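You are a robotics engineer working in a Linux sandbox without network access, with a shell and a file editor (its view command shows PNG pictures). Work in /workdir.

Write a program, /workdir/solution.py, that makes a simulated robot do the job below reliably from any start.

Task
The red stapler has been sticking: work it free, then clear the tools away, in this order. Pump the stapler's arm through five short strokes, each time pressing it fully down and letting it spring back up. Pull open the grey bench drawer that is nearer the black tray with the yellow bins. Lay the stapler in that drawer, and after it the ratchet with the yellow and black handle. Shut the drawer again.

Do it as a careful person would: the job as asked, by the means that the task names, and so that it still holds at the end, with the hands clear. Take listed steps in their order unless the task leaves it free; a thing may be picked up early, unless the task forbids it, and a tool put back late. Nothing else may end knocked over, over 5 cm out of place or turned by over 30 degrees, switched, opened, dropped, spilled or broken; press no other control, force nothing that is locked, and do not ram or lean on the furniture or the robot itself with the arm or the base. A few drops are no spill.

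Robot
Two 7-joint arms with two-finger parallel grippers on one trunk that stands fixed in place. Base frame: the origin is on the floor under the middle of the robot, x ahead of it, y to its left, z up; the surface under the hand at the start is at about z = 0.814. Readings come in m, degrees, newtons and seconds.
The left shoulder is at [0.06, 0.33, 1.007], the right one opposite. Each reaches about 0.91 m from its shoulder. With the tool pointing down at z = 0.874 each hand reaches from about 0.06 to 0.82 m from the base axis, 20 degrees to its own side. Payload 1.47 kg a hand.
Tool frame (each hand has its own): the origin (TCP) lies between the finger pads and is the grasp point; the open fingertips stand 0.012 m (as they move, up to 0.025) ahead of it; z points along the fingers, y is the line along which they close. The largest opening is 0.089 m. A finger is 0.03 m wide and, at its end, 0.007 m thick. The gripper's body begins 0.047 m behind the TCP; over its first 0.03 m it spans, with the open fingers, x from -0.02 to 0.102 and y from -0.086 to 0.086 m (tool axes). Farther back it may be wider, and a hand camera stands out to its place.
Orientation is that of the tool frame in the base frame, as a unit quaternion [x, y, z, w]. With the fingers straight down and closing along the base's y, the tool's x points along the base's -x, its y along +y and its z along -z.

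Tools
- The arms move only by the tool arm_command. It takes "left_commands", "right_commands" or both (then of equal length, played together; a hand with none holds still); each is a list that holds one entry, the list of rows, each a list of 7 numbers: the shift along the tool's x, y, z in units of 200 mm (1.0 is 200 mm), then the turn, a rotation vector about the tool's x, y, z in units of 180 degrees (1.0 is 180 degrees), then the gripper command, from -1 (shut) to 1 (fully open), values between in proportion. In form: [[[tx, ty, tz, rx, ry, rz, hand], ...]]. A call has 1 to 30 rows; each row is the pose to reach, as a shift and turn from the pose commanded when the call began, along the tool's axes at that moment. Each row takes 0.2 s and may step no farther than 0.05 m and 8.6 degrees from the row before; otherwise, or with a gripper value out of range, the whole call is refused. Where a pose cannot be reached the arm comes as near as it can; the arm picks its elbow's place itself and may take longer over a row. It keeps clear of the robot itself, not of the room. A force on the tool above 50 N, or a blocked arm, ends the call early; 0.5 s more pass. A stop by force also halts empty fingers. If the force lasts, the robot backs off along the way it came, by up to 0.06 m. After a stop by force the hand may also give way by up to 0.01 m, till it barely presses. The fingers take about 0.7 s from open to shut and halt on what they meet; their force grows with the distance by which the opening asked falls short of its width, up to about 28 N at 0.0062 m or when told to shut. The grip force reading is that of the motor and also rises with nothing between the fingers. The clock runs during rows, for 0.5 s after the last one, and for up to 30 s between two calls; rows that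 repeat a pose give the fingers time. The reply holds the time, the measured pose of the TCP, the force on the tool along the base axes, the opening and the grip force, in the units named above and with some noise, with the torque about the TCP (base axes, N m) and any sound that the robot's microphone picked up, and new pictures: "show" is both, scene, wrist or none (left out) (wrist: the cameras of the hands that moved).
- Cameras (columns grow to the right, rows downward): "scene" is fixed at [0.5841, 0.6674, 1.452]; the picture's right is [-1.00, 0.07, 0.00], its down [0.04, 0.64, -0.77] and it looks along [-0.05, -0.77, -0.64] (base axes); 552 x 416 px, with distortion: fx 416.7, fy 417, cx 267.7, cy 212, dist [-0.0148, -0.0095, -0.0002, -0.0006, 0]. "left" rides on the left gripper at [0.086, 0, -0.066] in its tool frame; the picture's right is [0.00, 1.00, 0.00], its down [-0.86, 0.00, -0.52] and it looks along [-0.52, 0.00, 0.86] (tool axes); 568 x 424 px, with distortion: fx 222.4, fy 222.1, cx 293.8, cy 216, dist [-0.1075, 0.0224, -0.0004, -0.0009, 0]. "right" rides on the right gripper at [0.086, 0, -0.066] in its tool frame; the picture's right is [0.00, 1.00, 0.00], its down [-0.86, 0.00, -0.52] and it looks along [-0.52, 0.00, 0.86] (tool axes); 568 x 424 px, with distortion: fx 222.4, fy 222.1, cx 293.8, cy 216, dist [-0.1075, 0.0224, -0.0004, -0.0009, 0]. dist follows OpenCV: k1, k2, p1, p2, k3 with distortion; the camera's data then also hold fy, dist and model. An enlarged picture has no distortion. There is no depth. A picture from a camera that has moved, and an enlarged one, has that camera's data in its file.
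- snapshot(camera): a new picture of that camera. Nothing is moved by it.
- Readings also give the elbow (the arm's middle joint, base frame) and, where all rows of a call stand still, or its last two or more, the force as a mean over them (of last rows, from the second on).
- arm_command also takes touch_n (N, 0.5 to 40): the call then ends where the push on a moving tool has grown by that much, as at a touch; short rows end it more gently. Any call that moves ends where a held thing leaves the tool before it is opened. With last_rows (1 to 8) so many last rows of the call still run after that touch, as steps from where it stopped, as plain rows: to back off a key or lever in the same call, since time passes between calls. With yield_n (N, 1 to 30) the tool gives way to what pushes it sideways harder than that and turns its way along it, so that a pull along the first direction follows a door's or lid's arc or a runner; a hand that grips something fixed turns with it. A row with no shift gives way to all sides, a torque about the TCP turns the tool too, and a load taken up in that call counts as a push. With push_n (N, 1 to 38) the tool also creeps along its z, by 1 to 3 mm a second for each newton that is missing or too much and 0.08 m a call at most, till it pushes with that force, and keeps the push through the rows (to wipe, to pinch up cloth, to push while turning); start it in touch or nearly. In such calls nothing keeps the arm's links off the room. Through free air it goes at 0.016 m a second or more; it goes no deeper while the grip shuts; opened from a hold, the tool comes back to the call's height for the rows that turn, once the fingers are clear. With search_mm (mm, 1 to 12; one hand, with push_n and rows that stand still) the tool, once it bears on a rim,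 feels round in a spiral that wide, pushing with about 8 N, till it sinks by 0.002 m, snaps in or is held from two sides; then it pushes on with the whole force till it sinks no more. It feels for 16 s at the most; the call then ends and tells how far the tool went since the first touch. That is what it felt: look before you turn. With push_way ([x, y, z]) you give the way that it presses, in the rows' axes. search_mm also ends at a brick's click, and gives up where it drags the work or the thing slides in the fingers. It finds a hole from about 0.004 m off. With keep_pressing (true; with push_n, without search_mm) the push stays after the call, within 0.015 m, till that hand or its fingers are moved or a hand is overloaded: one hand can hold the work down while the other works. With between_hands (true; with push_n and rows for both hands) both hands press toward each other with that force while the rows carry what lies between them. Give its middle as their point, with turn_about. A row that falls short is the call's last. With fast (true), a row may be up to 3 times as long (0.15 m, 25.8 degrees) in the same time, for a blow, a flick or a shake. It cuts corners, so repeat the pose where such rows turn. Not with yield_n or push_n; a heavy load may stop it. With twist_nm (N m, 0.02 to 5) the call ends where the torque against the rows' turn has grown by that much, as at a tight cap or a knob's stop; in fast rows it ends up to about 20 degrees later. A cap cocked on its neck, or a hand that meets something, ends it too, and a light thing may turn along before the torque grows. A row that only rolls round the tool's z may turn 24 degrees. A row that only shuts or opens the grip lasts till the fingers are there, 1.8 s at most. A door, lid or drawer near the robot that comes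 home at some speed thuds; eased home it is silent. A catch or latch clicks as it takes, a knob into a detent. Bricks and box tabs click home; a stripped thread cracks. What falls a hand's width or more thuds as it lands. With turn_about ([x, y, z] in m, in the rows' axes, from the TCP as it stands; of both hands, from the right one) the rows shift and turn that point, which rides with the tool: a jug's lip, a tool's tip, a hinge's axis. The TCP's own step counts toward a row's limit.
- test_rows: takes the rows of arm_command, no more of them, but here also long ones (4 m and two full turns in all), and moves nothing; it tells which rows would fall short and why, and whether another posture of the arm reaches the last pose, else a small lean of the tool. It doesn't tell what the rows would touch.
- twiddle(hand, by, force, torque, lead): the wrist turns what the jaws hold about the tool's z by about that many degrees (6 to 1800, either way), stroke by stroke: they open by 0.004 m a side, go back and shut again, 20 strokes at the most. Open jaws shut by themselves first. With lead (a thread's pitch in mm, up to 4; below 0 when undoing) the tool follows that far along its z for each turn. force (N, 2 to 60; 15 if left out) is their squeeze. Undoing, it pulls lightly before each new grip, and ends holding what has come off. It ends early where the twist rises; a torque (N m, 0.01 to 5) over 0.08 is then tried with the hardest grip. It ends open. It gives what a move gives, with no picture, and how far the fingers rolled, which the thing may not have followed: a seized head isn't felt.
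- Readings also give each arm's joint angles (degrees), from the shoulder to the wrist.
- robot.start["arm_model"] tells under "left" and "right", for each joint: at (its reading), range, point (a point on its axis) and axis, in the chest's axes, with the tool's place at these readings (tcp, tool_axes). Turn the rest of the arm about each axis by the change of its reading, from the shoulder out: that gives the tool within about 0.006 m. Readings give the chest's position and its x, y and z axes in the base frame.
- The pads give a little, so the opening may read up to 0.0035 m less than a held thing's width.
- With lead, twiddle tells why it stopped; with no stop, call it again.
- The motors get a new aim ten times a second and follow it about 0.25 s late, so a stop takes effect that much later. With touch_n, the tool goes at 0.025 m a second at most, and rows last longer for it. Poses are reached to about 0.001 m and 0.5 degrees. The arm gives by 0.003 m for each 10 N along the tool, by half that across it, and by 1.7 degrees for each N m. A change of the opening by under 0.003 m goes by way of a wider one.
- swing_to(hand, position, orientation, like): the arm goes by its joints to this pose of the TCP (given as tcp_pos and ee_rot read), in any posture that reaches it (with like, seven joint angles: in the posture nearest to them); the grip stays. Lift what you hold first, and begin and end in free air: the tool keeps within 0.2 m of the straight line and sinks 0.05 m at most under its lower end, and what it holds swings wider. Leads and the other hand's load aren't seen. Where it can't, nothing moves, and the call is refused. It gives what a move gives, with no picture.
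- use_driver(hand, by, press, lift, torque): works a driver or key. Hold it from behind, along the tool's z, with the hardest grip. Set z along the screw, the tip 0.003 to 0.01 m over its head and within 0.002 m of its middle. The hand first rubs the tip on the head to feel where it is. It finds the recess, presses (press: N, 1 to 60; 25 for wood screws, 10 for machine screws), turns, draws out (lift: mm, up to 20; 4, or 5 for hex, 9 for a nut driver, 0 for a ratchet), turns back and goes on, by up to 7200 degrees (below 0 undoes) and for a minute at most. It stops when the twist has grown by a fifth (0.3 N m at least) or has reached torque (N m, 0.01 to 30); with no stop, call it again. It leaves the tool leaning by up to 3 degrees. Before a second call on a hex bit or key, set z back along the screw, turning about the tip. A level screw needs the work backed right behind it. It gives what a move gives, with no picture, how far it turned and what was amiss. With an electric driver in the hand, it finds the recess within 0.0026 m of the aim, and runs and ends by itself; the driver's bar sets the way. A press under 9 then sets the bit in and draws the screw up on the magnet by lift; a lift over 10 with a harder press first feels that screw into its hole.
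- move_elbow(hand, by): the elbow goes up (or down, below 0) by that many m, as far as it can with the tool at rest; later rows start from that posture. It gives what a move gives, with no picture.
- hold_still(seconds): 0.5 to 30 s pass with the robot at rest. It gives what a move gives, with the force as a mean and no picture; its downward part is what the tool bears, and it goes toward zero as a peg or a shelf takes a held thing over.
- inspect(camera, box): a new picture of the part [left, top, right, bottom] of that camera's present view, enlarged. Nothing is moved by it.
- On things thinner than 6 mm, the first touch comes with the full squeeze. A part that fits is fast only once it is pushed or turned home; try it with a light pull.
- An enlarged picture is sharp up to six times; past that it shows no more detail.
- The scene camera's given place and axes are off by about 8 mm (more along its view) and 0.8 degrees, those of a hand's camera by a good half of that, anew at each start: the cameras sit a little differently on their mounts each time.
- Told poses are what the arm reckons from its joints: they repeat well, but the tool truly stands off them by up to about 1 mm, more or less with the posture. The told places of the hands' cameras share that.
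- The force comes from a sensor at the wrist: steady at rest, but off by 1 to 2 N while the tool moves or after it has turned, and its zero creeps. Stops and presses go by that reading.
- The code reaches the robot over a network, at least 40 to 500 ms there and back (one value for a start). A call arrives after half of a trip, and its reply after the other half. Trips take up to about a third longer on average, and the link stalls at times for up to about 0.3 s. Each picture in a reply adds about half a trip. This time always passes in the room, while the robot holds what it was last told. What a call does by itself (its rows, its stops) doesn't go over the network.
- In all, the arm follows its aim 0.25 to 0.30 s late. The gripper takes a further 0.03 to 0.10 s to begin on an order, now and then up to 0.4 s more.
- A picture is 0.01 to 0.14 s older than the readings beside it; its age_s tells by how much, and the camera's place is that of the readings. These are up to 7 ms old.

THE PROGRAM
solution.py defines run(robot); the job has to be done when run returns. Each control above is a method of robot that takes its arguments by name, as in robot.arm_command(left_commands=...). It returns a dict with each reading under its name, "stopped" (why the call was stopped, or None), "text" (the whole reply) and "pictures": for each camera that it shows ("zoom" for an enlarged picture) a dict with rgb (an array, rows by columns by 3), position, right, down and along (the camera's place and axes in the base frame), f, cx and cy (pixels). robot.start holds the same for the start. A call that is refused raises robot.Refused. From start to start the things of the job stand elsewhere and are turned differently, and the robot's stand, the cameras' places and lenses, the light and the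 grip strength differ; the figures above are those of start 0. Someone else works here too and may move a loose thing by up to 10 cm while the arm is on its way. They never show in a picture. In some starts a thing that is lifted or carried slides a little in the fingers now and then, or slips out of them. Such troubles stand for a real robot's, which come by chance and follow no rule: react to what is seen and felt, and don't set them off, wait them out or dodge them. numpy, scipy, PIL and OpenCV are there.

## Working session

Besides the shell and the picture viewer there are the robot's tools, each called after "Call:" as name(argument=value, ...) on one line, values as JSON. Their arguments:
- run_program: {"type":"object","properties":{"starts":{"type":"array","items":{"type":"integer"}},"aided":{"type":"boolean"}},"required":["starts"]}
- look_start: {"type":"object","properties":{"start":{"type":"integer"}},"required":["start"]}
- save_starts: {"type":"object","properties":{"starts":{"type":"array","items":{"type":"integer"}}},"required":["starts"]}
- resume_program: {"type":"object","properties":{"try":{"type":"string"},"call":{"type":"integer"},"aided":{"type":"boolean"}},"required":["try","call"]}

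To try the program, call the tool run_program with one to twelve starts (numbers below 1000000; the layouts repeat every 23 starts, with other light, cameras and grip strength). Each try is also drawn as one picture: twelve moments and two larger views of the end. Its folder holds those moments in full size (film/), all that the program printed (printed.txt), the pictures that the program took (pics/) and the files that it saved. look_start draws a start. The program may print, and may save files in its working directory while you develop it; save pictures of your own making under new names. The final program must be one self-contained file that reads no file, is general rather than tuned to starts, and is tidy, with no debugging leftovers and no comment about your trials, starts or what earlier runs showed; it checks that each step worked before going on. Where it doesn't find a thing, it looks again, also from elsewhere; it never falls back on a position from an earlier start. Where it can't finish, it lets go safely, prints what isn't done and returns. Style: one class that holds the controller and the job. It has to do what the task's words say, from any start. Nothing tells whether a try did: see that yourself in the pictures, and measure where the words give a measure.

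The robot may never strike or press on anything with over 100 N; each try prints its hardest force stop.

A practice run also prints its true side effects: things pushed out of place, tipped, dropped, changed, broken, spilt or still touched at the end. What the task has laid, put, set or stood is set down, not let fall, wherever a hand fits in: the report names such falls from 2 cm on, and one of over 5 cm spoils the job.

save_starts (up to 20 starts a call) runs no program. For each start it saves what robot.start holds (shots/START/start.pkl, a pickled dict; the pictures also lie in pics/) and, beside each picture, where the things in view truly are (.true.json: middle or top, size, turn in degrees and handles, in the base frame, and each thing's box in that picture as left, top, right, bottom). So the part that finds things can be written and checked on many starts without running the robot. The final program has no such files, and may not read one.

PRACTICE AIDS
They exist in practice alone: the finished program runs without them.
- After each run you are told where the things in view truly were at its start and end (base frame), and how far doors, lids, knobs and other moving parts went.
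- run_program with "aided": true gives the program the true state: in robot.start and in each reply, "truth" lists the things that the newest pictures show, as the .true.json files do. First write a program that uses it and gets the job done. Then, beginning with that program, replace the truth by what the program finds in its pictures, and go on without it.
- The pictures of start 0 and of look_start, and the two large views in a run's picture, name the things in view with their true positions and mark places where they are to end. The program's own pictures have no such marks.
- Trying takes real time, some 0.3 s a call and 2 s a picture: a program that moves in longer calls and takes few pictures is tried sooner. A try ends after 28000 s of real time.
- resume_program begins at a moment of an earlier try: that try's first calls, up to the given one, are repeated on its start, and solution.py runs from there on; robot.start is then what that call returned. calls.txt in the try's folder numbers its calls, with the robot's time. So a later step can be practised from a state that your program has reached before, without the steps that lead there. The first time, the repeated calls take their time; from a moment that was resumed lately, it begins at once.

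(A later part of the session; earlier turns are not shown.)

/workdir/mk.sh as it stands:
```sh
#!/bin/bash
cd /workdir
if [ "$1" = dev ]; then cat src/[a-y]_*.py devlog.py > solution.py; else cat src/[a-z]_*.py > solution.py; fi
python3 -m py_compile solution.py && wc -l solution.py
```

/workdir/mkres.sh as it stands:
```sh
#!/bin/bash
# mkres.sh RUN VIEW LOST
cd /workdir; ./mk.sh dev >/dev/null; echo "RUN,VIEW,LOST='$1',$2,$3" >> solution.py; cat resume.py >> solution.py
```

```bash
cd /workdir && cat src/e_hold.py src/f_pump.py src/g_drawer.py src/h_slip.py
```

```text
    # ------------------------------------------------------------------ taking hold of a tool

    def grips(self, kind, anywhere=False):
        """The ways to take a tool where it lies, one for each lean along it: (cost, grip, wrist angle).

        It is taken by its centre of mass to be carried (a ratchet aslant by its collar), or anywhere to be slid."""
        place = self.places[kind]
        width = size_as_it_lies(kind, place.roll)[1] if place.roll or anywhere else kind.grip_width
        if anywhere:
            ranges = range(-70, 71, 10), range(-30, 31, 10), (-25, 0, 25), kind.size[0] * np.linspace(-0.4, 0.4, 7)
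        elif place.pitch:
            ranges = range(-50, 51, 10), range(-30, 31, 6), (-15, 0, 15), COLLAR + np.array([0.02, 0, -0.02])
            width = COLLAR_WIDTH
        else:
            ranges = range(-50, 51, 10), range(-24, 25, 6), [0], kind.grips
        gaps = (0.002, 0.007, 0.012) if place.pitch or kind is STAPLER and not anywhere else [0.0015]
        lean, side, skew, x, gap, flip = combos(*ranges, gaps, (0, np.pi))
        R = (turn(UP, np.radians(skew)) @ turn(X, np.radians(side)) @ turn(UP, flip) @ turn(Y, np.radians(lean))
             @ turn(X, np.pi))
        off_centre = (x - kind.grips[0]) / (0.08 if anywhere or place.pitch else 0.01 if place.roll else 0.02)
        best = {}
        for play, price in ((0.028, 0.0), (0.046 if anywhere else 0.014, 0.5)):
            opening = min(width + play, FULL_OPENING)
            height = gap + np.max([np.abs(R[:, 2]) @ [0.014, wide / 2 + 0.006, self.tip_ahead(wide)]
                                   for wide in (width, opening)], axis=0)
            ahead = (kind.grip_height - height) / R[:, 2, 2]
            p = x[:, None] * turn(Y, place.pitch)[:, 0] + kind.grip_height * UP - ahead[:, None] * R[..., 2]
            bite = self.tip_ahead(width) - ahead + 0.007 * np.abs(np.tan(np.radians(lean)))
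            cost = (price + (lean / 30) ** 2 + (side / 10) ** 2 + (skew / 15) ** 2 + 80 * gap
                    + off_centre ** 2 + 200 * np.maximum(0.013 - bite, 0))
            left = np.flatnonzero(bite > 0.005)
            for lift in (HOVER, 0.04, 0.015, 0.0):
                poses = self.hand_at(place, Grip(p[left], R[left], opening), lift)
                joints, spare, room = self.assess(TOOL_HAND, poses, opening, touching=kind)
                cost[left] += 40 * np.maximum(0.01 - spare, 0) + 100 * np.maximum(0.008 - room, 0)
                fits = (spare > 0.001) & (room > 0.002 + 0.002 * min(self.misses, 3))
                left, wrists = left[fits], joints[fits, 6]
            for i, wrist in zip(left, wrists):
                if cost[i] < best.get((lean[i], flip[i]), [np.inf])[0]:
                    best[lean[i], flip[i]] = cost[i], Grip(p[i], R[i], opening), wrist
        return sorted(best.values(), key=lambda entry: entry[0])

    def holds(self):
        return self.state[TOOL_HAND + "_gripper_force"] > 2 and self.width(TOOL_HAND) > 0.006

    def holds_well(self, kind, place):
        """Whether the fingers have found the right width, and the tool has not been moved along between them."""
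        if place.pitch:
            return abs(self.width(TOOL_HAND) - COLLAR_WIDTH) < 0.01
        now = self.recognise(self.picture(TOOL_HAND), kind) or place
        return ((place.roll or abs(self.width(TOOL_HAND) - kind.grip_width) < 0.007)
                and np.linalg.norm(now.p - place.p) < 0.015 * (1 + self.misses))

    def shut_on(self, kind, place):
        """Shut the fingers, on a stapler that lies on its side no farther than needed; tells whether they hold."""
        for opening in SIDE_GRIPS if place.roll and self.lifts[kind] < 3 else [0.0]:
            self.set_fingers(TOOL_HAND, opening)
            if self.holds():
                return True
        return False

    def take_hold(self, kind, grip, to_carry):
        """Bring the fingers down round a tool and shut them on it. In the drawer it may lie on other things."""
        self.set_fingers(TOOL_HAND, grip.opening)
        place = self.places[kind]
        if place.pitch:
            self.travel(TOOL_HAND, self.hand_at(place, grip, HOVER))
        else:
            place = self.line_up(kind, grip, HOVER)
        goal = self.hand_at(place, grip)
        self.move(TOOL_HAND, goal, 0.005, touch_n=5)
        if self.is_at(TOOL_HAND, goal, 0.03 if in_drawer(place) else 0.006):
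            if self.shut_on(kind, place) and (not to_carry or self.holds_well(kind, place)):
                self.places[kind], self.misses = place, 0
                return
            self.set_fingers(TOOL_HAND, grip.opening)
        self.misses += 1
        self.move(TOOL_HAND, self.hand_at(place, grip, HOVER), 0.015)
        raise self.Trouble(f"the fingers did not get round the {kind.name}")

    def plan_fetch(self, kind):
        """A grip and a shift that slide a tool to a nearer or freer part of the mat or of the drawer, or None."""
        place = self.places[kind]
        angle, length = combos(np.arange(16) * np.pi / 8, (0.05, 0.09, 0.13))
        ways = place.p + (length[:, None] * turn(UP, angle)[..., 0])[:, None] * np.linspace(0, 1, 7)[:, None]
        points = placed(box_points(kind, place.roll), Place(ways, place.yaw))
        gaps = np.min([self.clearance(points, self.drawer)]
                      + [self.distance_to(other, points) for other in self.places.keys() - {kind}], axis=(0, 3))
        area = [[MAT_SIDE, MAT_BACK], [0.3, MAT_FRONT]]
        if in_drawer(place):
            area = [[-FLOOR_HALF, FRONT_N + 0.03], [FLOOR_HALF, self.drawer + PANEL_IN]]
            gaps = np.minimum(gaps, self.floor_gaps(points).min(axis=2))
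        far = np.linalg.norm(self.to_base(ways[:, -1]) - self.shoulder[TOOL_HAND], axis=1)
        cost = np.maximum(far - 0.74, 0) + 2 * np.maximum(0.06 - gaps[:, -1], 0) + 0.1 * length
        clear = ((gaps.min(axis=1) > np.minimum(gaps[:, 0], 0.01) - 0.002)
                 & (box_distance(ways[:, -1, :2], area) < -0.04))
        grips = [grip for _, grip, _ in self.grips(kind, anywhere=True)]
        for way, grip in itertools.product(ways[clear][np.argsort(cost[clear])], grips):
            poses = self.hand_at(Place(way, np.full(len(way), place.yaw)), grip)
            _, spare, room = self.assess(TOOL_HAND, poses, grip.opening, holding=kind)
            if spare.min() > 0 and room.min() > 0.001:
                return grip, way[-1] - way[0]
        return None

    def fetch(self, kind):
        """Slide a tool that lies too far off, or hemmed in, to where the hand can work on it."""
        plan = self.plan_fetch(kind) if self.places[kind].p[2] in (FLOOR_Z, TOP_Z) else None
        if plan is not None:
            grip, by = plan
            self.take_hold(kind, grip, to_carry=False)
            self.shift(TOOL_HAND, self.bench.R @ by, 0.005, touch_n=12)
            self.set_fingers(TOOL_HAND, grip.opening)
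            self.shift(TOOL_HAND, HOVER * UP, 0.015)
            self.places[kind] = self.places[kind]._replace(p=self.places[kind].p + by)
            self.find(kind)

    # ------------------------------------------------------------------ pumping the stapler

    def plan_press(self, steepest):
        """How to set the shut fingers on the stapler's cap: as upright as reach allows, the camera at its side."""
        place = self.places[STAPLER]
        away = place.p - self.to_bench(self.shoulder[TOOL_HAND])
        heading = np.arctan2(away[1], away[0]) - place.yaw
        veer, lean, roll = np.radians(combos((-40, -20, 0, 20, 40), range(0, steepest + 1, 5), range(-180, 180, 10)))
        R = turn(UP, heading + veer) @ turn(Y, -lean) @ turn(UP, roll) @ turn(X, np.pi)
        corners = combos((-0.014, 0.014), (-0.006, 0.006), [self.tip_ahead(0)]).T @ R.transpose(0, 2, 1)
        lowest = corners[..., 2].min(axis=1)
        share = np.exp((lowest[:, None] - corners[..., 2]) / 0.002)
        contact = (share[..., None] * corners).sum(axis=1) / share.sum(axis=1, keepdims=True)
        aims = Grip(PRESS_SPOT - np.column_stack([contact[:, :2], lowest]), R, 0.0)
        cost = np.degrees(lean) + 25 * (R[:, 0, 0] + 0.2) ** 2 + 10 / share.sum(axis=1)
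        for lift in (0.02, -STROKE):
            joints, spare, room = self.assess(TOOL_HAND, self.hand_at(place, aims, lift), 0.0, touching=STAPLER)
            cost += 0.03 * np.abs(joints[:, 6]) + 1000 * np.maximum(0.012 - np.minimum(spare, room), 0)
            cost[(spare < 0.001) | (room < 0.002)] = np.inf
        return Grip(aims.p[cost.argmin()], R[cost.argmin()], 0.0) if np.isfinite(cost.min()) else None

    def stroke(self, gap):
        """Ease the stapler's arm onto its stop and let it up again; tells whether that was felt at the right depth."""
        bottom, idle = self.pose(TOOL_HAND).p[2] - gap - STROKE, self.force(TOOL_HAND)[2]
        sent = 0.0
        for depths in (gap + STROKE + np.array([-0.013, -0.003, 0.003, 0.009, 0.015]), [0.005], [0.005]):
            here = self.pose(TOOL_HAND)
            halted = self.follow(TOOL_HAND, [Pose(here.p - depth * UP, here.R) for depth in depths])["stopped"]
            sent += depths[-1]
            short, push = self.pose(TOOL_HAND).p[2] - bottom, self.force(TOOL_HAND)[2] - idle
            if halted or push > STOP_FORCE * (1 if short < 0.005 else 3):
                break
        self.shift(TOOL_HAND, sent * UP, 0.021)
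        if halted:  # the hand has already given way by the time of the readings
            return -0.005 < short < 0.012
        return push > STOP_FORCE and abs(short) < 0.005

    def pump(self):
        """Make the strokes that are still missing. Each is felt to hit the bottom and seen to come back up."""
        gap = 0.010
        if self.find(STAPLER).roll:
            raise self.Trouble("the stapler lies on its side")
        if self.plan_press(40) is None:
            self.fetch(STAPLER)
        aim = self.plan_press(65)
        if aim is None:
            raise self.Trouble("the stapler's arm is out of reach")
        self.set_fingers(TOOL_HAND, aim.opening)
        while not self.line_up(STAPLER, aim, gap).dip:
            if self.strokes == STROKES:
                return
            if not self.stroke(gap):
                raise self.Trouble("a stroke did not end on the stapler's stop")
            self.strokes += 1
        raise self.Trouble("the stapler's arm stays down")

    # ------------------------------------------------------------------ the drawer

    def on_handle(self, grip, out, back=0.0):
        """The hand's pose on the handle of the drawer that far out, or backed off from it along the fingers."""
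        return Pose(self.to_base(grip.p + out * Y - back * grip.R[..., 2]), self.bench.R @ grip.R)

    def plan_pull(self, hand):
        """The grip on the handle with which a hand opens the drawer widest: (cost, hand, grip, how wide)."""
        tilt, lean, flip, along = combos(range(30, 61, 5), range(-30, 31, 15), (0, 180), (-0.025, 0, 0.025))
        R = turn(X, -np.radians(tilt)) @ turn(Y, np.radians(lean)) @ turn(UP, np.radians(flip)) @ turn(X, np.pi)
        grips = Grip(along[:, None] * X + HANDLE_Z * UP - 0.006 * R[..., 2], R, HANDLE_OPENING)
        corners = combos((-PANEL_HALF, PANEL_HALF), [PANEL_OUT], [HANDLE_Z]).T
        widest, going, last = np.zeros(len(R)), np.ones(len(R), bool), None
        cost = np.abs(tilt - 50) + 0.7 * np.abs(lean) + 200 * np.abs(along)
        for out in np.linspace(0, WIDE_OPEN, 59):
            for back in (0.06, 0.04, 0.02, 0.0):
                joints, spare, room = self.assess(hand, self.on_handle(grips, out, back), HANDLE_OPENING, out)
                going &= (spare > 0.004) & (room > 0.004) & (joints[:, 3] < 155)
            going &= last is None or np.abs(joints - last).max(axis=1) < 20
            going &= box_distance(self.to_base(corners + out * Y), ROBOT_PLATE).min() > 0
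            widest[going], last = out, joints
            cost += going * 0.02 * (np.maximum(25 - joints[:, 5], 0) + np.maximum(np.abs(joints[:, 6]) - 130, 0)
                                    + np.maximum(joints[:, 3] - 135, 0))
        cost -= 1000 * widest
        best = cost.argmin()
        return cost[best], hand, Grip(grips.p[best], R[best], HANDLE_OPENING), widest[best]

    def spot_handle(self, view, reach):
        """How far out the handle's bright bar shows against the dark drawer front, or None."""
        step, half = 0.0005, 32
        outs = self.drawer + np.arange(-reach, reach, step)
        points = outs[:, None, None] * Y + np.linspace(-0.05, 0.05, 21)[:, None] * X + HANDLE_Z * UP
        layers = np.dstack([self.brightness(view), view["free"]])
        light, seen = np.moveaxis(self.sample(layers, self.project(view, self.to_base(points))), -1, 0)
        profile = (light * seen).sum(axis=1) / (seen.sum(axis=1) + 1e-6)
        middle, beside = [ndimage.uniform_filter1d(profile, size) for size in (half, half // 3)]
        ridge = middle[half:-half] - np.maximum(beside[:-2 * half], beside[2 * half:])
        ridge *= ndimage.minimum_filter1d(seen.mean(axis=1), 2 * half)[half:-half] > 0.3
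        return outs[half + ridge.argmax()] if ridge.max() > 0.25 else None

    def face_handle(self, hand, grip):
        """Stand before the handle, and see whether the drawer is still as far out as the hand left it."""
        for back in (0.06, 0.10, 0.15):
            self.travel(hand, self.on_handle(grip, self.drawer, back))
            out = self.spot_handle(self.picture(hand), back)
            if out is not None:
                out -= self.handle_bias.setdefault(hand, out - self.drawer)
                if abs(out - self.drawer) > 0.005 + 0.01 * self.drawer:
                    self.drawer = max(out, 0.0)
                return

    def push_home(self, hand, grip):
        """Ease the drawer on by its handle till a further push gains nothing; tells whether it came to that."""
        for force in (10, 13, 13):
            before = self.pose(hand)
            stopped = self.move(hand, self.on_handle(grip, -0.016), 0.0008, touch_n=force)["stopped"]
            if stopped and self.is_at(hand, before, 0.001):
                return True
        return False

    def slide_drawer(self, goal):
        """Take the handle, bring the drawer to that opening, let go, and look where it has stayed."""
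        hand, grip = self.pull
        self.park(OTHER_HAND if hand == TOOL_HAND else TOOL_HAND)
        self.set_fingers(hand, grip.opening)
        self.swing_over(hand, self.on_handle(grip, self.drawer, 0.06))
        self.face_handle(hand, grip)
        self.move(hand, self.on_handle(grip, self.drawer, 0.04))
        if not self.move(hand, self.on_handle(grip, self.drawer), 0.005, touch_n=6)["stopped"]:
            self.set_fingers(hand, 0.0)
            if abs(self.width(hand) - HANDLE_THICK) < 0.005:
                ease = (1 - np.cos(np.linspace(0, np.pi, 28)[1:])) / 2
                outs = self.drawer + ease * (max(goal, min(self.drawer, NEARLY_SHUT)) - self.drawer)
                stopped = self.follow(hand, [self.on_handle(grip, out) for out in outs])["stopped"]
                on_stop = goal == 0 and not stopped and self.push_home(hand, grip)
                out = (self.to_bench(self.pose(hand).p) - grip.p)[1]
                self.drawer = 0.0 if on_stop and out < NEARLY_SHUT else max(out, 0.001)
            self.set_fingers(hand, grip.opening)
        self.shift(hand, -0.06 * self.pose(hand).R[:, 2], 0.015)
        self.face_handle(hand, grip)

    def open_drawer(self):
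        _, hand, grip, widest = min((self.plan_pull(hand) for hand in self.arms), key=lambda plan: plan[0])
        if widest < 0.18:
            raise self.Trouble("the drawer can't be pulled far enough from here")
        self.pull = hand, grip
        self.slide_drawer(widest)
        if self.drawer < widest - 0.025:
            raise self.Trouble("the drawer did not come far enough out")
        self.park(hand)

    def shut_drawer(self):
        self.slide_drawer(0.0)
        if self.drawer > 0:
            raise self.Trouble("the drawer did not go home")

    # ------------------------------------------------------------------ a tool that has fallen aslant in the drawer

    def colour_cloud(self, kind):
        """The points in and over the drawer at which pictures from all round show a tool's colour."""
        columns = combos(np.arange(-0.28, 0.28, 0.005), np.arange(FRONT_N, self.drawer, 0.005), [0]).T
        points = columns + np.arange(FLOOR_Z - 0.03, TOP_Z + 0.03, 0.005)[:, None, None] * UP
        votes = np.zeros(points.shape[:2])
        for u, n in itertools.product((-0.17, 0.0), (0.02, 0.13)):
            view = self.look_at(TOOL_HAND, [u, n, RIM_Z], 0.32)
            colour = self.red(view) if kind is STAPLER else self.yellow(view) > 0.5
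            votes += self.sample(colour, self.project(view, self.to_base(points)))
        return points[votes >= max(3, np.sort(votes, axis=None)[-40])]

    @staticmethod
    def ratchet_aslant(cloud):
        """The place of a ratchet whose two yellow parts show at different heights, or None."""
        if len(cloud) < 40:
            return None
        spread = (cloud - cloud.mean(axis=0))[:, :2]
        along = spread @ np.linalg.eigh(spread.T @ spread)[1][:, -1]
        part = along > (along.min() + along.max()) / 2
        low, high = sorted((cloud[part].mean(axis=0), cloud[~part].mean(axis=0)), key=lambda point: point[2])
        head_is_down = 2 * low[2] - high[2] > FLOOR_Z + 0.006
        collar, way = (low, low - high) if head_is_down else (high, high - low)
        pitch = -np.arcsin(unit(way)[2])
        if abs(np.linalg.norm(way) - 0.083) > 0.015 or not 0.2 < abs(pitch) < 0.9:
            return None
        return Place(collar - COLLAR * unit(way) - RATCHET.grip_height * UP, np.arctan2(way[1], way[0]), pitch=pitch)

    def tip_over(self, cloud):
        """Nudge the raised end of a tool sideways, toward the drawer's middle, so that it comes to lie."""
        if len(cloud) < 40:
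            return
        top = cloud[cloud[:, 2] >= np.percentile(cloud[:, 2], 70)].mean(axis=0)
        heading, spin, tilt, lean = np.radians(combos(range(0, 360, 30), range(0, 360, 45), (0, 15, 30), (0, -20, 20)))
        ways = turn(UP, heading)[..., 0]
        R = self.bench.R @ turn(X, -tilt) @ turn(Y, lean) @ turn(UP, heading + spin) @ turn(X, np.pi)
        aims = self.to_base(top - 0.03 * UP) - self.tip_ahead(0) * R[..., 2]
        cost = (np.linalg.norm((top + 0.1 * ways)[:, :2] - [0, self.drawer / 2 - 0.08], axis=1)
                + 3 * np.abs(ways @ (top - cloud.mean(axis=0))) + 0.1 * np.isin(heading, self.nudges)
                + 0.02 * (tilt + np.abs(lean) + np.abs(np.cos(spin))))
        ways = ways @ self.bench.R.T
        for along, lift in ((-0.055, 0.1), (-0.055, 0.05), (-0.055, 0), (0, 0), (0.04, 0), (0.08, 0), (0.08, 0.05)):
            _, spare, room = self.assess(TOOL_HAND, Pose(aims + along * ways + lift * UP, R), 0.0)
            cost[(spare < 0.002) | (room < 0.002)] = np.inf
        best = cost.argmin()
        if np.isfinite(cost[best]):
            self.nudges.append(heading[best])
            self.set_fingers(TOOL_HAND, 0.0)
            self.travel(TOOL_HAND, Pose(aims[best] - 0.055 * ways[best] + 0.1 * UP, R[best]))
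            self.shift(TOOL_HAND, -0.1 * UP, 0.005, touch_n=5)
            self.shift(TOOL_HAND, 0.135 * ways[best], 0.005, touch_n=8)
            self.shift(TOOL_HAND, 0.1 * UP)
```

```bash
cd /workdir && cat src/i_stow.py src/j_job.py src/z_run.py; cat resume.py; cat devlog.py
```

```text
    # ------------------------------------------------------------------ laying the tools in the drawer

    def map_floor(self, views):
        """For each cell of the drawer's floor, how far it is from what lies there (below 0 inside a thing)."""
        cells = MAP_CORNER + MAP_CELL * np.stack(np.meshgrid(np.arange(240), np.arange(250)), axis=-1)
        cells = np.dstack([cells, np.full(cells.shape[:2], FLOOR_Z)])
        known, taken = np.zeros((2,) + cells.shape[:2], bool)
        for view in views:
            pixels, eye = self.project(view, self.to_base(cells)), self.to_bench(self.camera(view).p)
            seen = self.sample(view["free"], pixels) > 0.99
            for height in (FLOOR_Z, RIM_Z, CARCASS[0][0][2], TOP_Z):
                u, n, _ = np.moveaxis(cells + (eye - cells) * (height - FLOOR_Z) / (eye[2] - FLOOR_Z), -1, 0)
                seen &= n > FRONT_N if height > RIM_Z else (np.abs(u) < FLOOR_HALF) & (n < self.drawer + PANEL_IN)
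            seen = ndimage.binary_erosion(seen, iterations=5)
            nearest = ndimage.distance_transform_edt(~seen, return_distances=False, return_indices=True)
            colour = self.sample(cv2.GaussianBlur(view["rgb"], (0, 0), 0.8), pixels)[tuple(nearest)]
            ground = cv2.medianBlur(colour.astype(np.uint8), 41)
            unlike = np.log(colour + 15) - np.log(ground + 15.0)
            sharp = np.minimum(np.abs(unlike), np.abs(unlike - cv2.GaussianBlur(unlike, (0, 0), 2.5))).max(axis=2)
            taken |= seen & ((sharp > 0.07) | (np.abs(unlike).max(axis=2) > 0.45))
            known |= seen
        patches, _ = ndimage.label(ndimage.binary_closing(taken, iterations=3))
        taken = (patches > 0) & (np.bincount(patches.ravel())[patches] > 20)
        taken[0, 0] = True
        gaps = MAP_CELL * (ndimage.distance_transform_edt(~taken) - ndimage.distance_transform_edt(taken))
        return np.where(ndimage.binary_dilation(known, iterations=5), gaps, np.minimum(gaps, 0.009))

    def floor_gaps(self, points):
        cells = (points[..., :2] - MAP_CORNER) / MAP_CELL
        return ndimage.map_coordinates(self.floor_map.T, np.moveaxis(cells, -1, 0), order=0)

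    @staticmethod
    def entry(kind, spots):
        """Where tools come down past the bench's edge, to go lengthwise from there to spots on the floor."""
        way = turn(UP, spots.yaw)[..., 0]
        under = FRONT_N + 0.025 - placed(box_points(kind, spots.roll), spots)[..., 1].min(axis=-1)
        return spots._replace(p=spots.p + way * (np.maximum(under, 0) / (way[..., 1] + 1e-9))[..., None])

    def free_spots(self, kind):
        """Places for a tool on the drawer's floor, with a cost for what already lies at or near each."""
        roll = self.places[kind].roll
        u, n, z, yaw = combos(np.arange(-0.18, 0.19, 0.02), np.arange(-0.09, self.drawer - 0.08, 0.007), [FLOOR_Z],
                              np.radians(np.arange(0, 360, 15)))
        spots = Place(np.column_stack([u, n, z]), yaw, roll)
        entries, size = self.entry(kind, spots), size_as_it_lies(kind, roll)
        u, n, _ = np.moveaxis(np.hstack([placed(box_points(kind, roll), at) for at in (spots, entries)]), -1, 0)
        leeway = np.minimum(FLOOR_HALF - np.abs(u), self.drawer + PANEL_IN - n).min(axis=1)
        fits = (leeway > 0.014) & (n.min(axis=1) > -0.165)
        tight = 10 * np.linalg.norm(entries.p - spots.p, axis=1) + 30 * np.maximum(0.035 - leeway, 0)
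        spots = Place(spots.p[fits], yaw[fits], roll)
        body = combos(np.linspace(-0.5, 0.5, 15), np.linspace(-0.5, 0.5, 4), [0.5]).T * size
        fingers = combos(np.linspace(-1, 1, 5), (-1, 1), [0]).T * [0.02, kind.grip_width / 2 + 0.012, 0]
        points = placed(np.vstack([body, fingers + kind.grips[0] * X]), spots)
        gaps = self.floor_gaps(points)
        for other in self.places.keys() - {kind}:
            gaps = np.minimum(gaps, 3 * (self.distance_to(other, points) - 0.012))
        return spots, 20 * (np.maximum(1 - gaps / 0.012, 0) ** 2).mean(axis=1) + tight[fits]

    def options(self, kind):
        """The ways to lay a tool in the drawer, the best first: (cost, grip, spot)."""
        spots, crowding = self.free_spots(kind)
        entries, grips = self.entry(kind, spots), self.grips(kind)
        opening = (kind.size[2] if spots.roll else kind.grip_width) + 0.012
        best, chosen = np.full(len(crowding), np.inf), np.zeros(len(crowding), int)
        for number, (price, grip, wrist) in enumerate(grips):
            cost = crowding + price
            left = np.flatnonzero(cost < np.minimum(best, best.min(initial=30) + 2))
            for at, lift in ((spots, 0.0), (entries, 0.09), (spots, 0.035), (entries, 0.15), (entries, 0.22)):
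                poses = self.hand_at(Place(at.p[left], at.yaw[left]), grip, lift)
                joints, spare, room = self.assess(TOOL_HAND, poses, opening, holding=kind)
                cost[left] += (30 * np.maximum(0.015 - np.minimum(spare, room), 0)
                               + 0.1 * ((joints[:, 6] - wrist) / 120) ** 2)
                left = left[(spare > 0.002) & (room > 0.004) & (cost[left] < best[left])]
            best[left], chosen[left] = cost[left], number
        return [(best[i], grips[chosen[i]][1], Place(spots.p[i], spots.yaw[i], spots.roll))
                for i in np.argsort(best)[:600] if np.isfinite(best[i])]

    def leaving_room(self, options, kind, later):
        """A tool's options, ranked with the best that each one leaves for the tool that comes later."""
        others = self.options(later) if later in self.places else []
        if not others:
            return options

        def spine(tool, spot):
            return placed(np.linspace(-0.42, 0.42, 7)[:, None] * tool.size[0] * X, spot)

        costs, spines = np.array([other[0] for other in others]), np.array([spine(later, other[2]) for other in others])

        def total(option):
            gaps = np.linalg.norm(spines[:, :, None] - spine(kind, option[2]), axis=-1).min(axis=(1, 2))
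            return option[0] + (costs + 400 * np.maximum(0.07 - gaps, 0)).min()

        return sorted(options, key=total)

    def plan_carry(self, kind, grip, spot):
        """Stations (u, n, z, yaw) on a tool's way to a spot: low, round the scale, always over bench or drawer."""
        place, entry = self.places[kind], self.entry(kind, spot)
        gates = [[LANE, place.p[1]], [LANE, FRONT_N - 0.02], [LANE, min(entry.p[1], 0.02)]]
        gates = [] if in_drawer(place) else gates[int(place.p[0] < LANE):]
        headings = sorted(place.yaw + np.radians(np.arange(-180, 181, 15)),
                          key=lambda heading: abs(heading - place.yaw) + 1.1 * abs(wrap(spot.yaw - heading)))
        # A stapler on its side is held only lightly, and may hang down from the fingers.
        lifts = (0.125, 0.15, 0.10, 0.07) if place.roll else (0.045, 0.07, 0.105, 0.15)
        for lift, heading in itertools.product(lifts, headings):
            height, yaw = place.p[2] + lift, heading + wrap(spot.yaw - heading)
            stations = np.array([[*place.p[:2], place.p[2] + 0.015, place.yaw], [*place.p[:2], height, place.yaw],
                                 *([*gate, height, heading] for gate in gates), [*entry.p[:2], height, yaw],
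                                 [*entry.p[:2], FLOOR_Z + 0.07, yaw], [*entry.p[:2], FLOOR_Z + 0.035, yaw],
                                 [*spot.p[:2], FLOOR_Z + 0.035, yaw]])
            way, body = self.through(stations, 0.02), box_points(kind, place.roll)
            if self.clearance(placed(body, self.through(stations[1:-3], 0.02)), self.drawer).min() < 0.015:
                continue
            gaps = [self.distance_to(other, placed(body, way)).min(axis=1) for other in self.places.keys() - {kind}]
            if any(gap.min() < min(0.015, gap[0], gap[-1]) for gap in gaps):
                continue
            joints, spare, room = self.assess(TOOL_HAND, self.hand_at(way, grip), kind.grip_width, holding=kind)
            if spare.min() > 0 and room.min() > 0.002 and np.abs(np.diff(joints, axis=0)).max() < 40:
                return stations
        return None

    @staticmethod
    def through(stations, step):
        """Places at short steps along a row of stations (u, n, z, yaw)."""
        legs = [np.linspace(a, b, int(max(np.linalg.norm(b[:3] - a[:3]) / step, abs(b[3] - a[3]) / 0.12)) + 2)[1:]
                for a, b in zip(stations, stations[1:])]
        steps = np.vstack([stations[:1], *legs])
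        return Place(steps[:, :3], steps[:, 3])

    def plan_stowing(self, kind, later):
        """A grip on a tool, a spot for it in the drawer and the stations on its way there, or None."""
        options = self.options(kind)
        for _, grip, spot in self.leaving_room(options, kind, later)[:150]:
            stations = self.plan_carry(kind, grip, spot)
            if stations is not None:
                return grip, spot, stations
        return None

    def carry(self, grip, stations, step, **options):
        """Take the hand along stations; tells whether it got to the last one."""
        poses = [Pose(*pose) for pose in zip(*self.hand_at(self.through(stations, step), grip))]
        return not self.follow(TOOL_HAND, poses, **options)["stopped"] and self.is_at(TOOL_HAND, poses[-1], 0.012)

    def set_down(self, height):
        """Lower the hand till what it holds bears, and let go; tells whether that was felt at about that height."""
        felt = False
        for force in (4, 9):
            above = self.pose(TOOL_HAND).p[2] - height
            if self.holds() and (above > 0.004 or not felt):
                felt = bool(self.shift(TOOL_HAND, -(above + 0.012) * UP, 0.003, touch_n=force)["stopped"])
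        felt = felt and self.holds() and self.pose(TOOL_HAND).p[2] < height + 0.04
        self.set_fingers(TOOL_HAND, min(self.width(TOOL_HAND) + 0.012, FULL_OPENING))
        return felt

    def lay_in(self, kind, grip, spot, stations):
        """Take a tool to its spot in the drawer, set it down there, and bring the hand out again."""
        self.take_hold(kind, grip, to_carry=True)
        self.lifts[kind] += 1
        del self.places[kind]
        self.lost_heading.pop(kind, None)
        if not (self.carry(grip, stations[:-3], 0.02) and self.carry(grip, stations[-4:-2], 0.012)):
            along = self.pose(TOOL_HAND).R @ grip.R[0] @ self.bench.R
            self.lost_heading[kind] = np.arctan2(along[1], along[0])
            raise self.Trouble(f"the {kind.name} did not get to the drawer")
        self.carry(grip, stations[-3:], 0.005, touch_n=5)
        laid = self.set_down(self.hand_at(spot, grip).p[2])
        self.shift(TOOL_HAND, 0.03 * UP, 0.012)
        self.carry(grip, stations[[-3, -4]], 0.02)
        self.places[kind] = spot
        if not laid:
            raise self.Trouble(f"the {kind.name} was not felt to bear on the drawer's floor")

    def stow(self, kind, later=None):
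        """Lay a tool in the drawer and see it lie there. One that has slipped into the drawer is laid anew."""
        if self.floor_map is None:
            middle = self.drawer / 2 - 0.06
            self.floor_map = self.map_floor([self.look_at(TOOL_HAND, [u, middle, FLOOR_Z], 0.38, 10, roll)
                                             for u, roll in ((-0.08, -60), (0.06, 0))])
        inside, plan = in_drawer(self.find(kind)), None
        if not inside or self.misses < 4:
            if self.misses % 3 == 2 or not any(cost < 3.5 for cost, *_ in self.grips(kind)):
                self.fetch(kind)
            plan = self.plan_stowing(kind, later)
        if plan is None and inside:
            print(f"The {kind.name} slipped into the drawer, and stays as it fell.")
            self.misses = 0
            return
        if plan is None:
            raise self.Trouble(f"the hand can't take the {kind.name} from where it lies to the drawer")
        self.lay_in(kind, *plan)
        place = self.look_closely(kind)
        if place is not None and not in_drawer(place):
            raise self.Trouble(f"the {kind.name} is not in the drawer")

    # ------------------------------------------------------------------ the job

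    def let_go(self):
        """Set down whatever the tool hand still holds."""
        if self.holds():
            self.set_down(FLOOR_Z + 0.03)
            self.shift(TOOL_HAND, 0.04 * UP, 0.012)

    def stand_clear(self):
        for hand in (OTHER_HAND, TOOL_HAND):
            self.park(hand)

    def attempt(self, step, tries):
        """Try a step till it works; gives None, or the last thing that went wrong."""
        for _ in range(tries):
            try:
                self.let_go()
                return step()
            except (self.Trouble, self.robot.Refused) as error:
                trouble = error
        return trouble

    def run(self):
        steps = [("find the bench", self.survey, 2),
                 ("pump the stapler", self.pump, 9),
                 ("open the drawer", self.open_drawer, 3),
                 ("lay the stapler in the drawer", lambda: self.stow(STAPLER, later=RATCHET), 12),
                 ("lay the ratchet in the drawer", lambda: self.stow(RATCHET), 12),
                 ("shut the drawer", self.shut_drawer, 3)]
        for number, (_, step, tries) in enumerate(steps):
            trouble = self.attempt(step, tries)
            if trouble:
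                print(f"Stopped, since {trouble}. Not done: {'; '.join(name for name, *_ in steps[number:])}.")
                break
        trouble = self.attempt(self.stand_clear, 2)
        if trouble:
            print(f"The hands could not be taken clear: {trouble}.")


def run(robot):
    Job(robot).run()

def run(robot):
    j=Dev(robot if 'arm_model' in robot.start else type('R',(),{'start':{**pickle.load(open('/workdir/shots/0/start.pkl','rb')),**robot.start}}))
    j.robot=robot; j.truth={t['name']:t for t in robot.start.get('truth') or []}
    d=pickle.load(open(f'/workdir/runs/{RUN}/v_{VIEW:02d}.pkl','rb')); j.truth={**d['truth'],**j.truth}
    j.bench=Pose(*d['bench']); j.mount=d['mount']; j.drawer=d['drawer']; j.floor_map=np.load(f'/workdir/runs/{RUN}/floor.npy')
    _,h,g,_=min((j.plan_pull(hand) for hand in j.arms), key=lambda plan: plan[0]); j.pull=h,g
    j.opening['right']=j.width('right')*(j.width('right')>0.002); j.strokes=5; j.lifts[LOST]=1
    other=RATCHET if LOST is STAPLER else STAPLER; j.places[other]=Place(*j.tp(other.name)[:2])
    j.survey=j.pump=j.open_drawer=lambda:None
    if LOST is RATCHET:
        st=j.stow; j.stow=lambda k,later=None: st(k) if k is RATCHET else None
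    out=sys.stdout; sys.stdout=open('log.txt','w',buffering=1)
    try: j.run()
    finally: sys.stdout=out

import pickle, time, sys, traceback
np.set_printoptions(precision=4,suppress=True,linewidth=220)
class Dev(Job):
    n=0; k=0; tag=''
    class Trouble(Job.Trouble):
        def __init__(s,m): super().__init__(m); print('!! TROUBLE',m)
    def tp(self,name):
        T=self.truth
        if name not in T or self.bench is None: return None
        t=T[name]; c=self.to_bench(np.r_[t['centre'][:2],t['foot_top_z'][0]])
        a=turn(UP,np.radians(t['yaw']+180*(name=='stapler')))[:,0]@self.bench.R
        return c,np.arctan2(a[1],a[0]),t.get('tilt')
    def call(self, control, **a):
        self.k+=1
        try: r=super().call(control, **a)
        except self.robot.Refused as e: print('!! REFUSED',control,e); raise
        for t in r.get('truth') or []: self.truth[t['name']]=t
        if control!='snapshot':
            h=a.get('hand') or ('left' if 'left_commands' in a else 'right')
            who=[f.name for f in traceback.extract_stack()[:-1] if f.name not in('follow','move','run','attempt','<lambda>','<module>','main')][-2:]
            p=self.pose(h).p; p=self.to_bench(p) if self.bench is not None else p
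            heard=[l for l in r['text'].splitlines() if 'heard' in l]
            print(f"{self.k} t{r['t']} {h[0]} {'/'.join(who)} n{len(a.get(h+'_commands',[[]])[0])} {p} F{r[h+'_force']} M{r[h+'_wrist_torque']} w{r[h+'_grip_width']} q{np.round(r[h+'_joint angles']).astype(int).tolist()}",*heard,('STOP '+r['stopped'].replace('the force on the tool changed by as much as was asked; the commanded pose now lies on the row\'s line, as far along as the tool got','touch')[:330]) if r['stopped'] else '')
            if 'stroke' in who and self.pose(h).p[2]<self.z0: print('   stroke',f"{1000*(self.z0-self.pose(h).p[2]):.0f}/{(self.force(h)-self.f0)[2]:.0f}N/{self.truth.get('stapler arm',{}).get('now')}")
            if h=='right' and self.truth and getattr(self,'inhand',None) and any(w in('carry','set_down','take_hold','fetch') for w in who):
                t=self.truth[self.inhand]; P=self.pose(h); print('      in hand',((np.array(t['centre'])-P.p)@P.R*1000).round(),'tilt',t['tilt'],'z',t['foot_top_z'],'arm',self.truth['stapler arm']['now'],'gf',r['right_gripper_force'])
        return r
    def take_hold(self,kind,*a,**k):
        self.inhand=kind.name; return super().take_hold(kind,*a,**k)
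    def picture(self,hand):
        v=super().picture(hand)
        self.tag=[f.name for f in traceback.extract_stack()[:-1]][-3:]
        pickle.dump({'pic':{k:x for k,x in v.items() if k not in('rays','free')},'truth':dict(self.truth),'pose':tuple(self.pose(hand)),'width':self.width(hand),'tag':self.tag,'bench':self.bench and tuple(self.bench),'mount':dict(self.mount),'drawer':self.drawer,'call':self.k},open(f'v_{self.n:02d}.pkl','wb')); v['no']=self.n; self.n+=1
        return v
    def recognise(self,view,kind):
        p=super().recognise(view,kind); t=self.tp(kind.name)
        print('   see',view['no'],self.tag[-1],kind.name,p and f"{p.p} {np.degrees(p.yaw):.0f} roll {p.roll:.1f} dip {p.dip:.2f} trust {self.trust[kind]:.2f}", t and (f"err {1000*(p.p-t[0]).round(4)} {np.degrees(wrap(p.yaw-t[1])):.1f}" if p else f"true {t}"))
        return p
    def spot_bench(self,v):
        r=super().spot_bench(v); print('   spot_bench %.2f'%r[0]); return r
    def fit_bench(self,v):
        r=super().fit_bench(v); print('   fit_bench',r,self.bench.p,np.degrees(np.arctan2(self.bench.R[1,1],self.bench.R[0,1])).round(2),self.mount['right']); return r
    def spot_handle(self,v,reach):
        r=super().spot_handle(v,reach); print('   handle',v['no'],r,self.handle_bias,'was',self.drawer,'true',self.truth.get('right bench drawer',{}).get('now')); return r
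    def stroke(self,*a):
        self.z0=self.pose('right').p[2]-a[0]; self.f0=self.force('right'); return super().stroke(*a)
    def plan_stowing(self,*a):
        t=time.process_time(); r=super().plan_stowing(*a); np.save('floor.npy',self.floor_map)
        print('   plan',*(r and ('x%.3f'%r[0].p[0],r[0].R[:,2].round(2),r[1].p[:2],np.degrees(r[1].yaw).round(),'h',r[2][1,2].round(3)) or [None]),'%.1fs'%(time.process_time()-t)); return r
    def plan_fetch(self,*a):
        r=super().plan_fetch(*a); print('   plan FETCH',r and (r[0].p,r[0].R[:,2].round(2),r[1])); return r
    def tip_over(self,c):
        n=len(self.nudges); super().tip_over(c); k=getattr(self,'inhand','ratchet'); t=self.tp(k)
        print('!! nudge',len(c),*(self.nudges[n:] and [np.degrees(self.nudges[n:]).round(),'->',t[0].round(2),np.degrees(t[1]).round(),'tilt',t[2]]))
    def ratchet_aslant(self,c):
        r=super().ratchet_aslant(c); t=self.truth['ratchet']
        if r: print('!! ASLANT',np.degrees(r.pitch).round(),'err',(1000*(r.p+0.016*UP-self.to_bench(t['centre']))).round(),np.degrees(wrap(r.yaw-self.tp('ratchet')[1])).round())
        return r
    def shut_drawer(self):
        if self.truth: print('END',self.strokes,*[f"{k} {self.tp(k)[0].round(3)} tilt {self.tp(k)[2]}" for k in('stapler','ratchet')])
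        super().shut_drawer()
def run(robot):
    j=Dev(robot); j.truth={t['name']:t for t in robot.start.get('truth') or []}
    out=sys.stdout; sys.stdout=open('log.txt','w',buffering=1)
    try: j.run()
    finally: sys.stdout=out
```

```bash
cd /workdir && ./mkres.sh 034_start323 19 RATCHET && tail -3 solution.py
```

```text
    out=sys.stdout; sys.stdout=open('log.txt','w',buffering=1)
    try: j.run()
    finally: sys.stdout=out
```

Call:
resume_program(try="033_start323", call=92, aided=true)

```text
start 323: the program ran to its end; ended at 780 s after 292 calls; force stops 0; side effects: pliers was pushed out of place; picture: runs/040_start323/film.png
truly, at the start (base frame, m): stapler arm middle [0.722, -0.348, 0.867], turned to -0.0 degrees (shut 0.0, open 9.0); right bench drawer middle [0.945, -0.053, 0.679], slid to 0.0 (shut 0.0, open 0.36); stapler middle [0.723, -0.348, 0.842], turned 172.0 degrees; ratchet middle [0.627, -0.21, 0.842], turned 38.0 degrees; parts bin middle [0.449, -0.638, 0.877], turned -134.0 degrees; parts bin middle [0.568, -0.521, 0.877], turned -135.0 degrees
truly, at the end (base frame, m): stapler arm middle [0.816, -0.054, 0.683], turned to -0.0 degrees (shut 0.0, open 9.0); right bench drawer middle [0.945, -0.053, 0.679], slid to -0.0 (shut 0.0, open 0.36); ratchet middle [0.845, -0.084, 0.695], turned -115.0 degrees; parts bin middle [0.449, -0.638, 0.877], turned -134.0 degrees; parts bin middle [0.568, -0.521, 0.877], turned -135.0 degrees
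truly, parts that move: stapler arm turns from 0 (shut) to 9 (open) degrees: -0 at the start, -0 to 5.1 on the way, -0 at the end; right bench drawer slides from 0 (shut) to 360 (open) mm: 0 at the start, 0 to 349.6 on the way, -0 at the end; tare key slides from 0 (shut) to 2 (open) mm: -0 at the start, -0 to -0 on the way, -0 at the end; scale power key slides from 0 (shut) to 2 (open) mm: -0 at the start, -0 to -0 on the way, -0 at the end; remote power key slides from 0 (shut) to 2 (open) mm: -0 at the start, -0 to -0 on the way, -0 at the end; down key slides from 0 (shut) to 2 (open) mm: -0 at the start, -0 to -0 on the way, -0 at the end; lift key slides from 0 (shut) to 2 (open) mm: -0 at the start, -0 to -0 on the way, -0 at the end; come key slides from 0 (shut) to 2 (open) mm: -0 at the start, -0 to -0 on the way, -0 at the end
```

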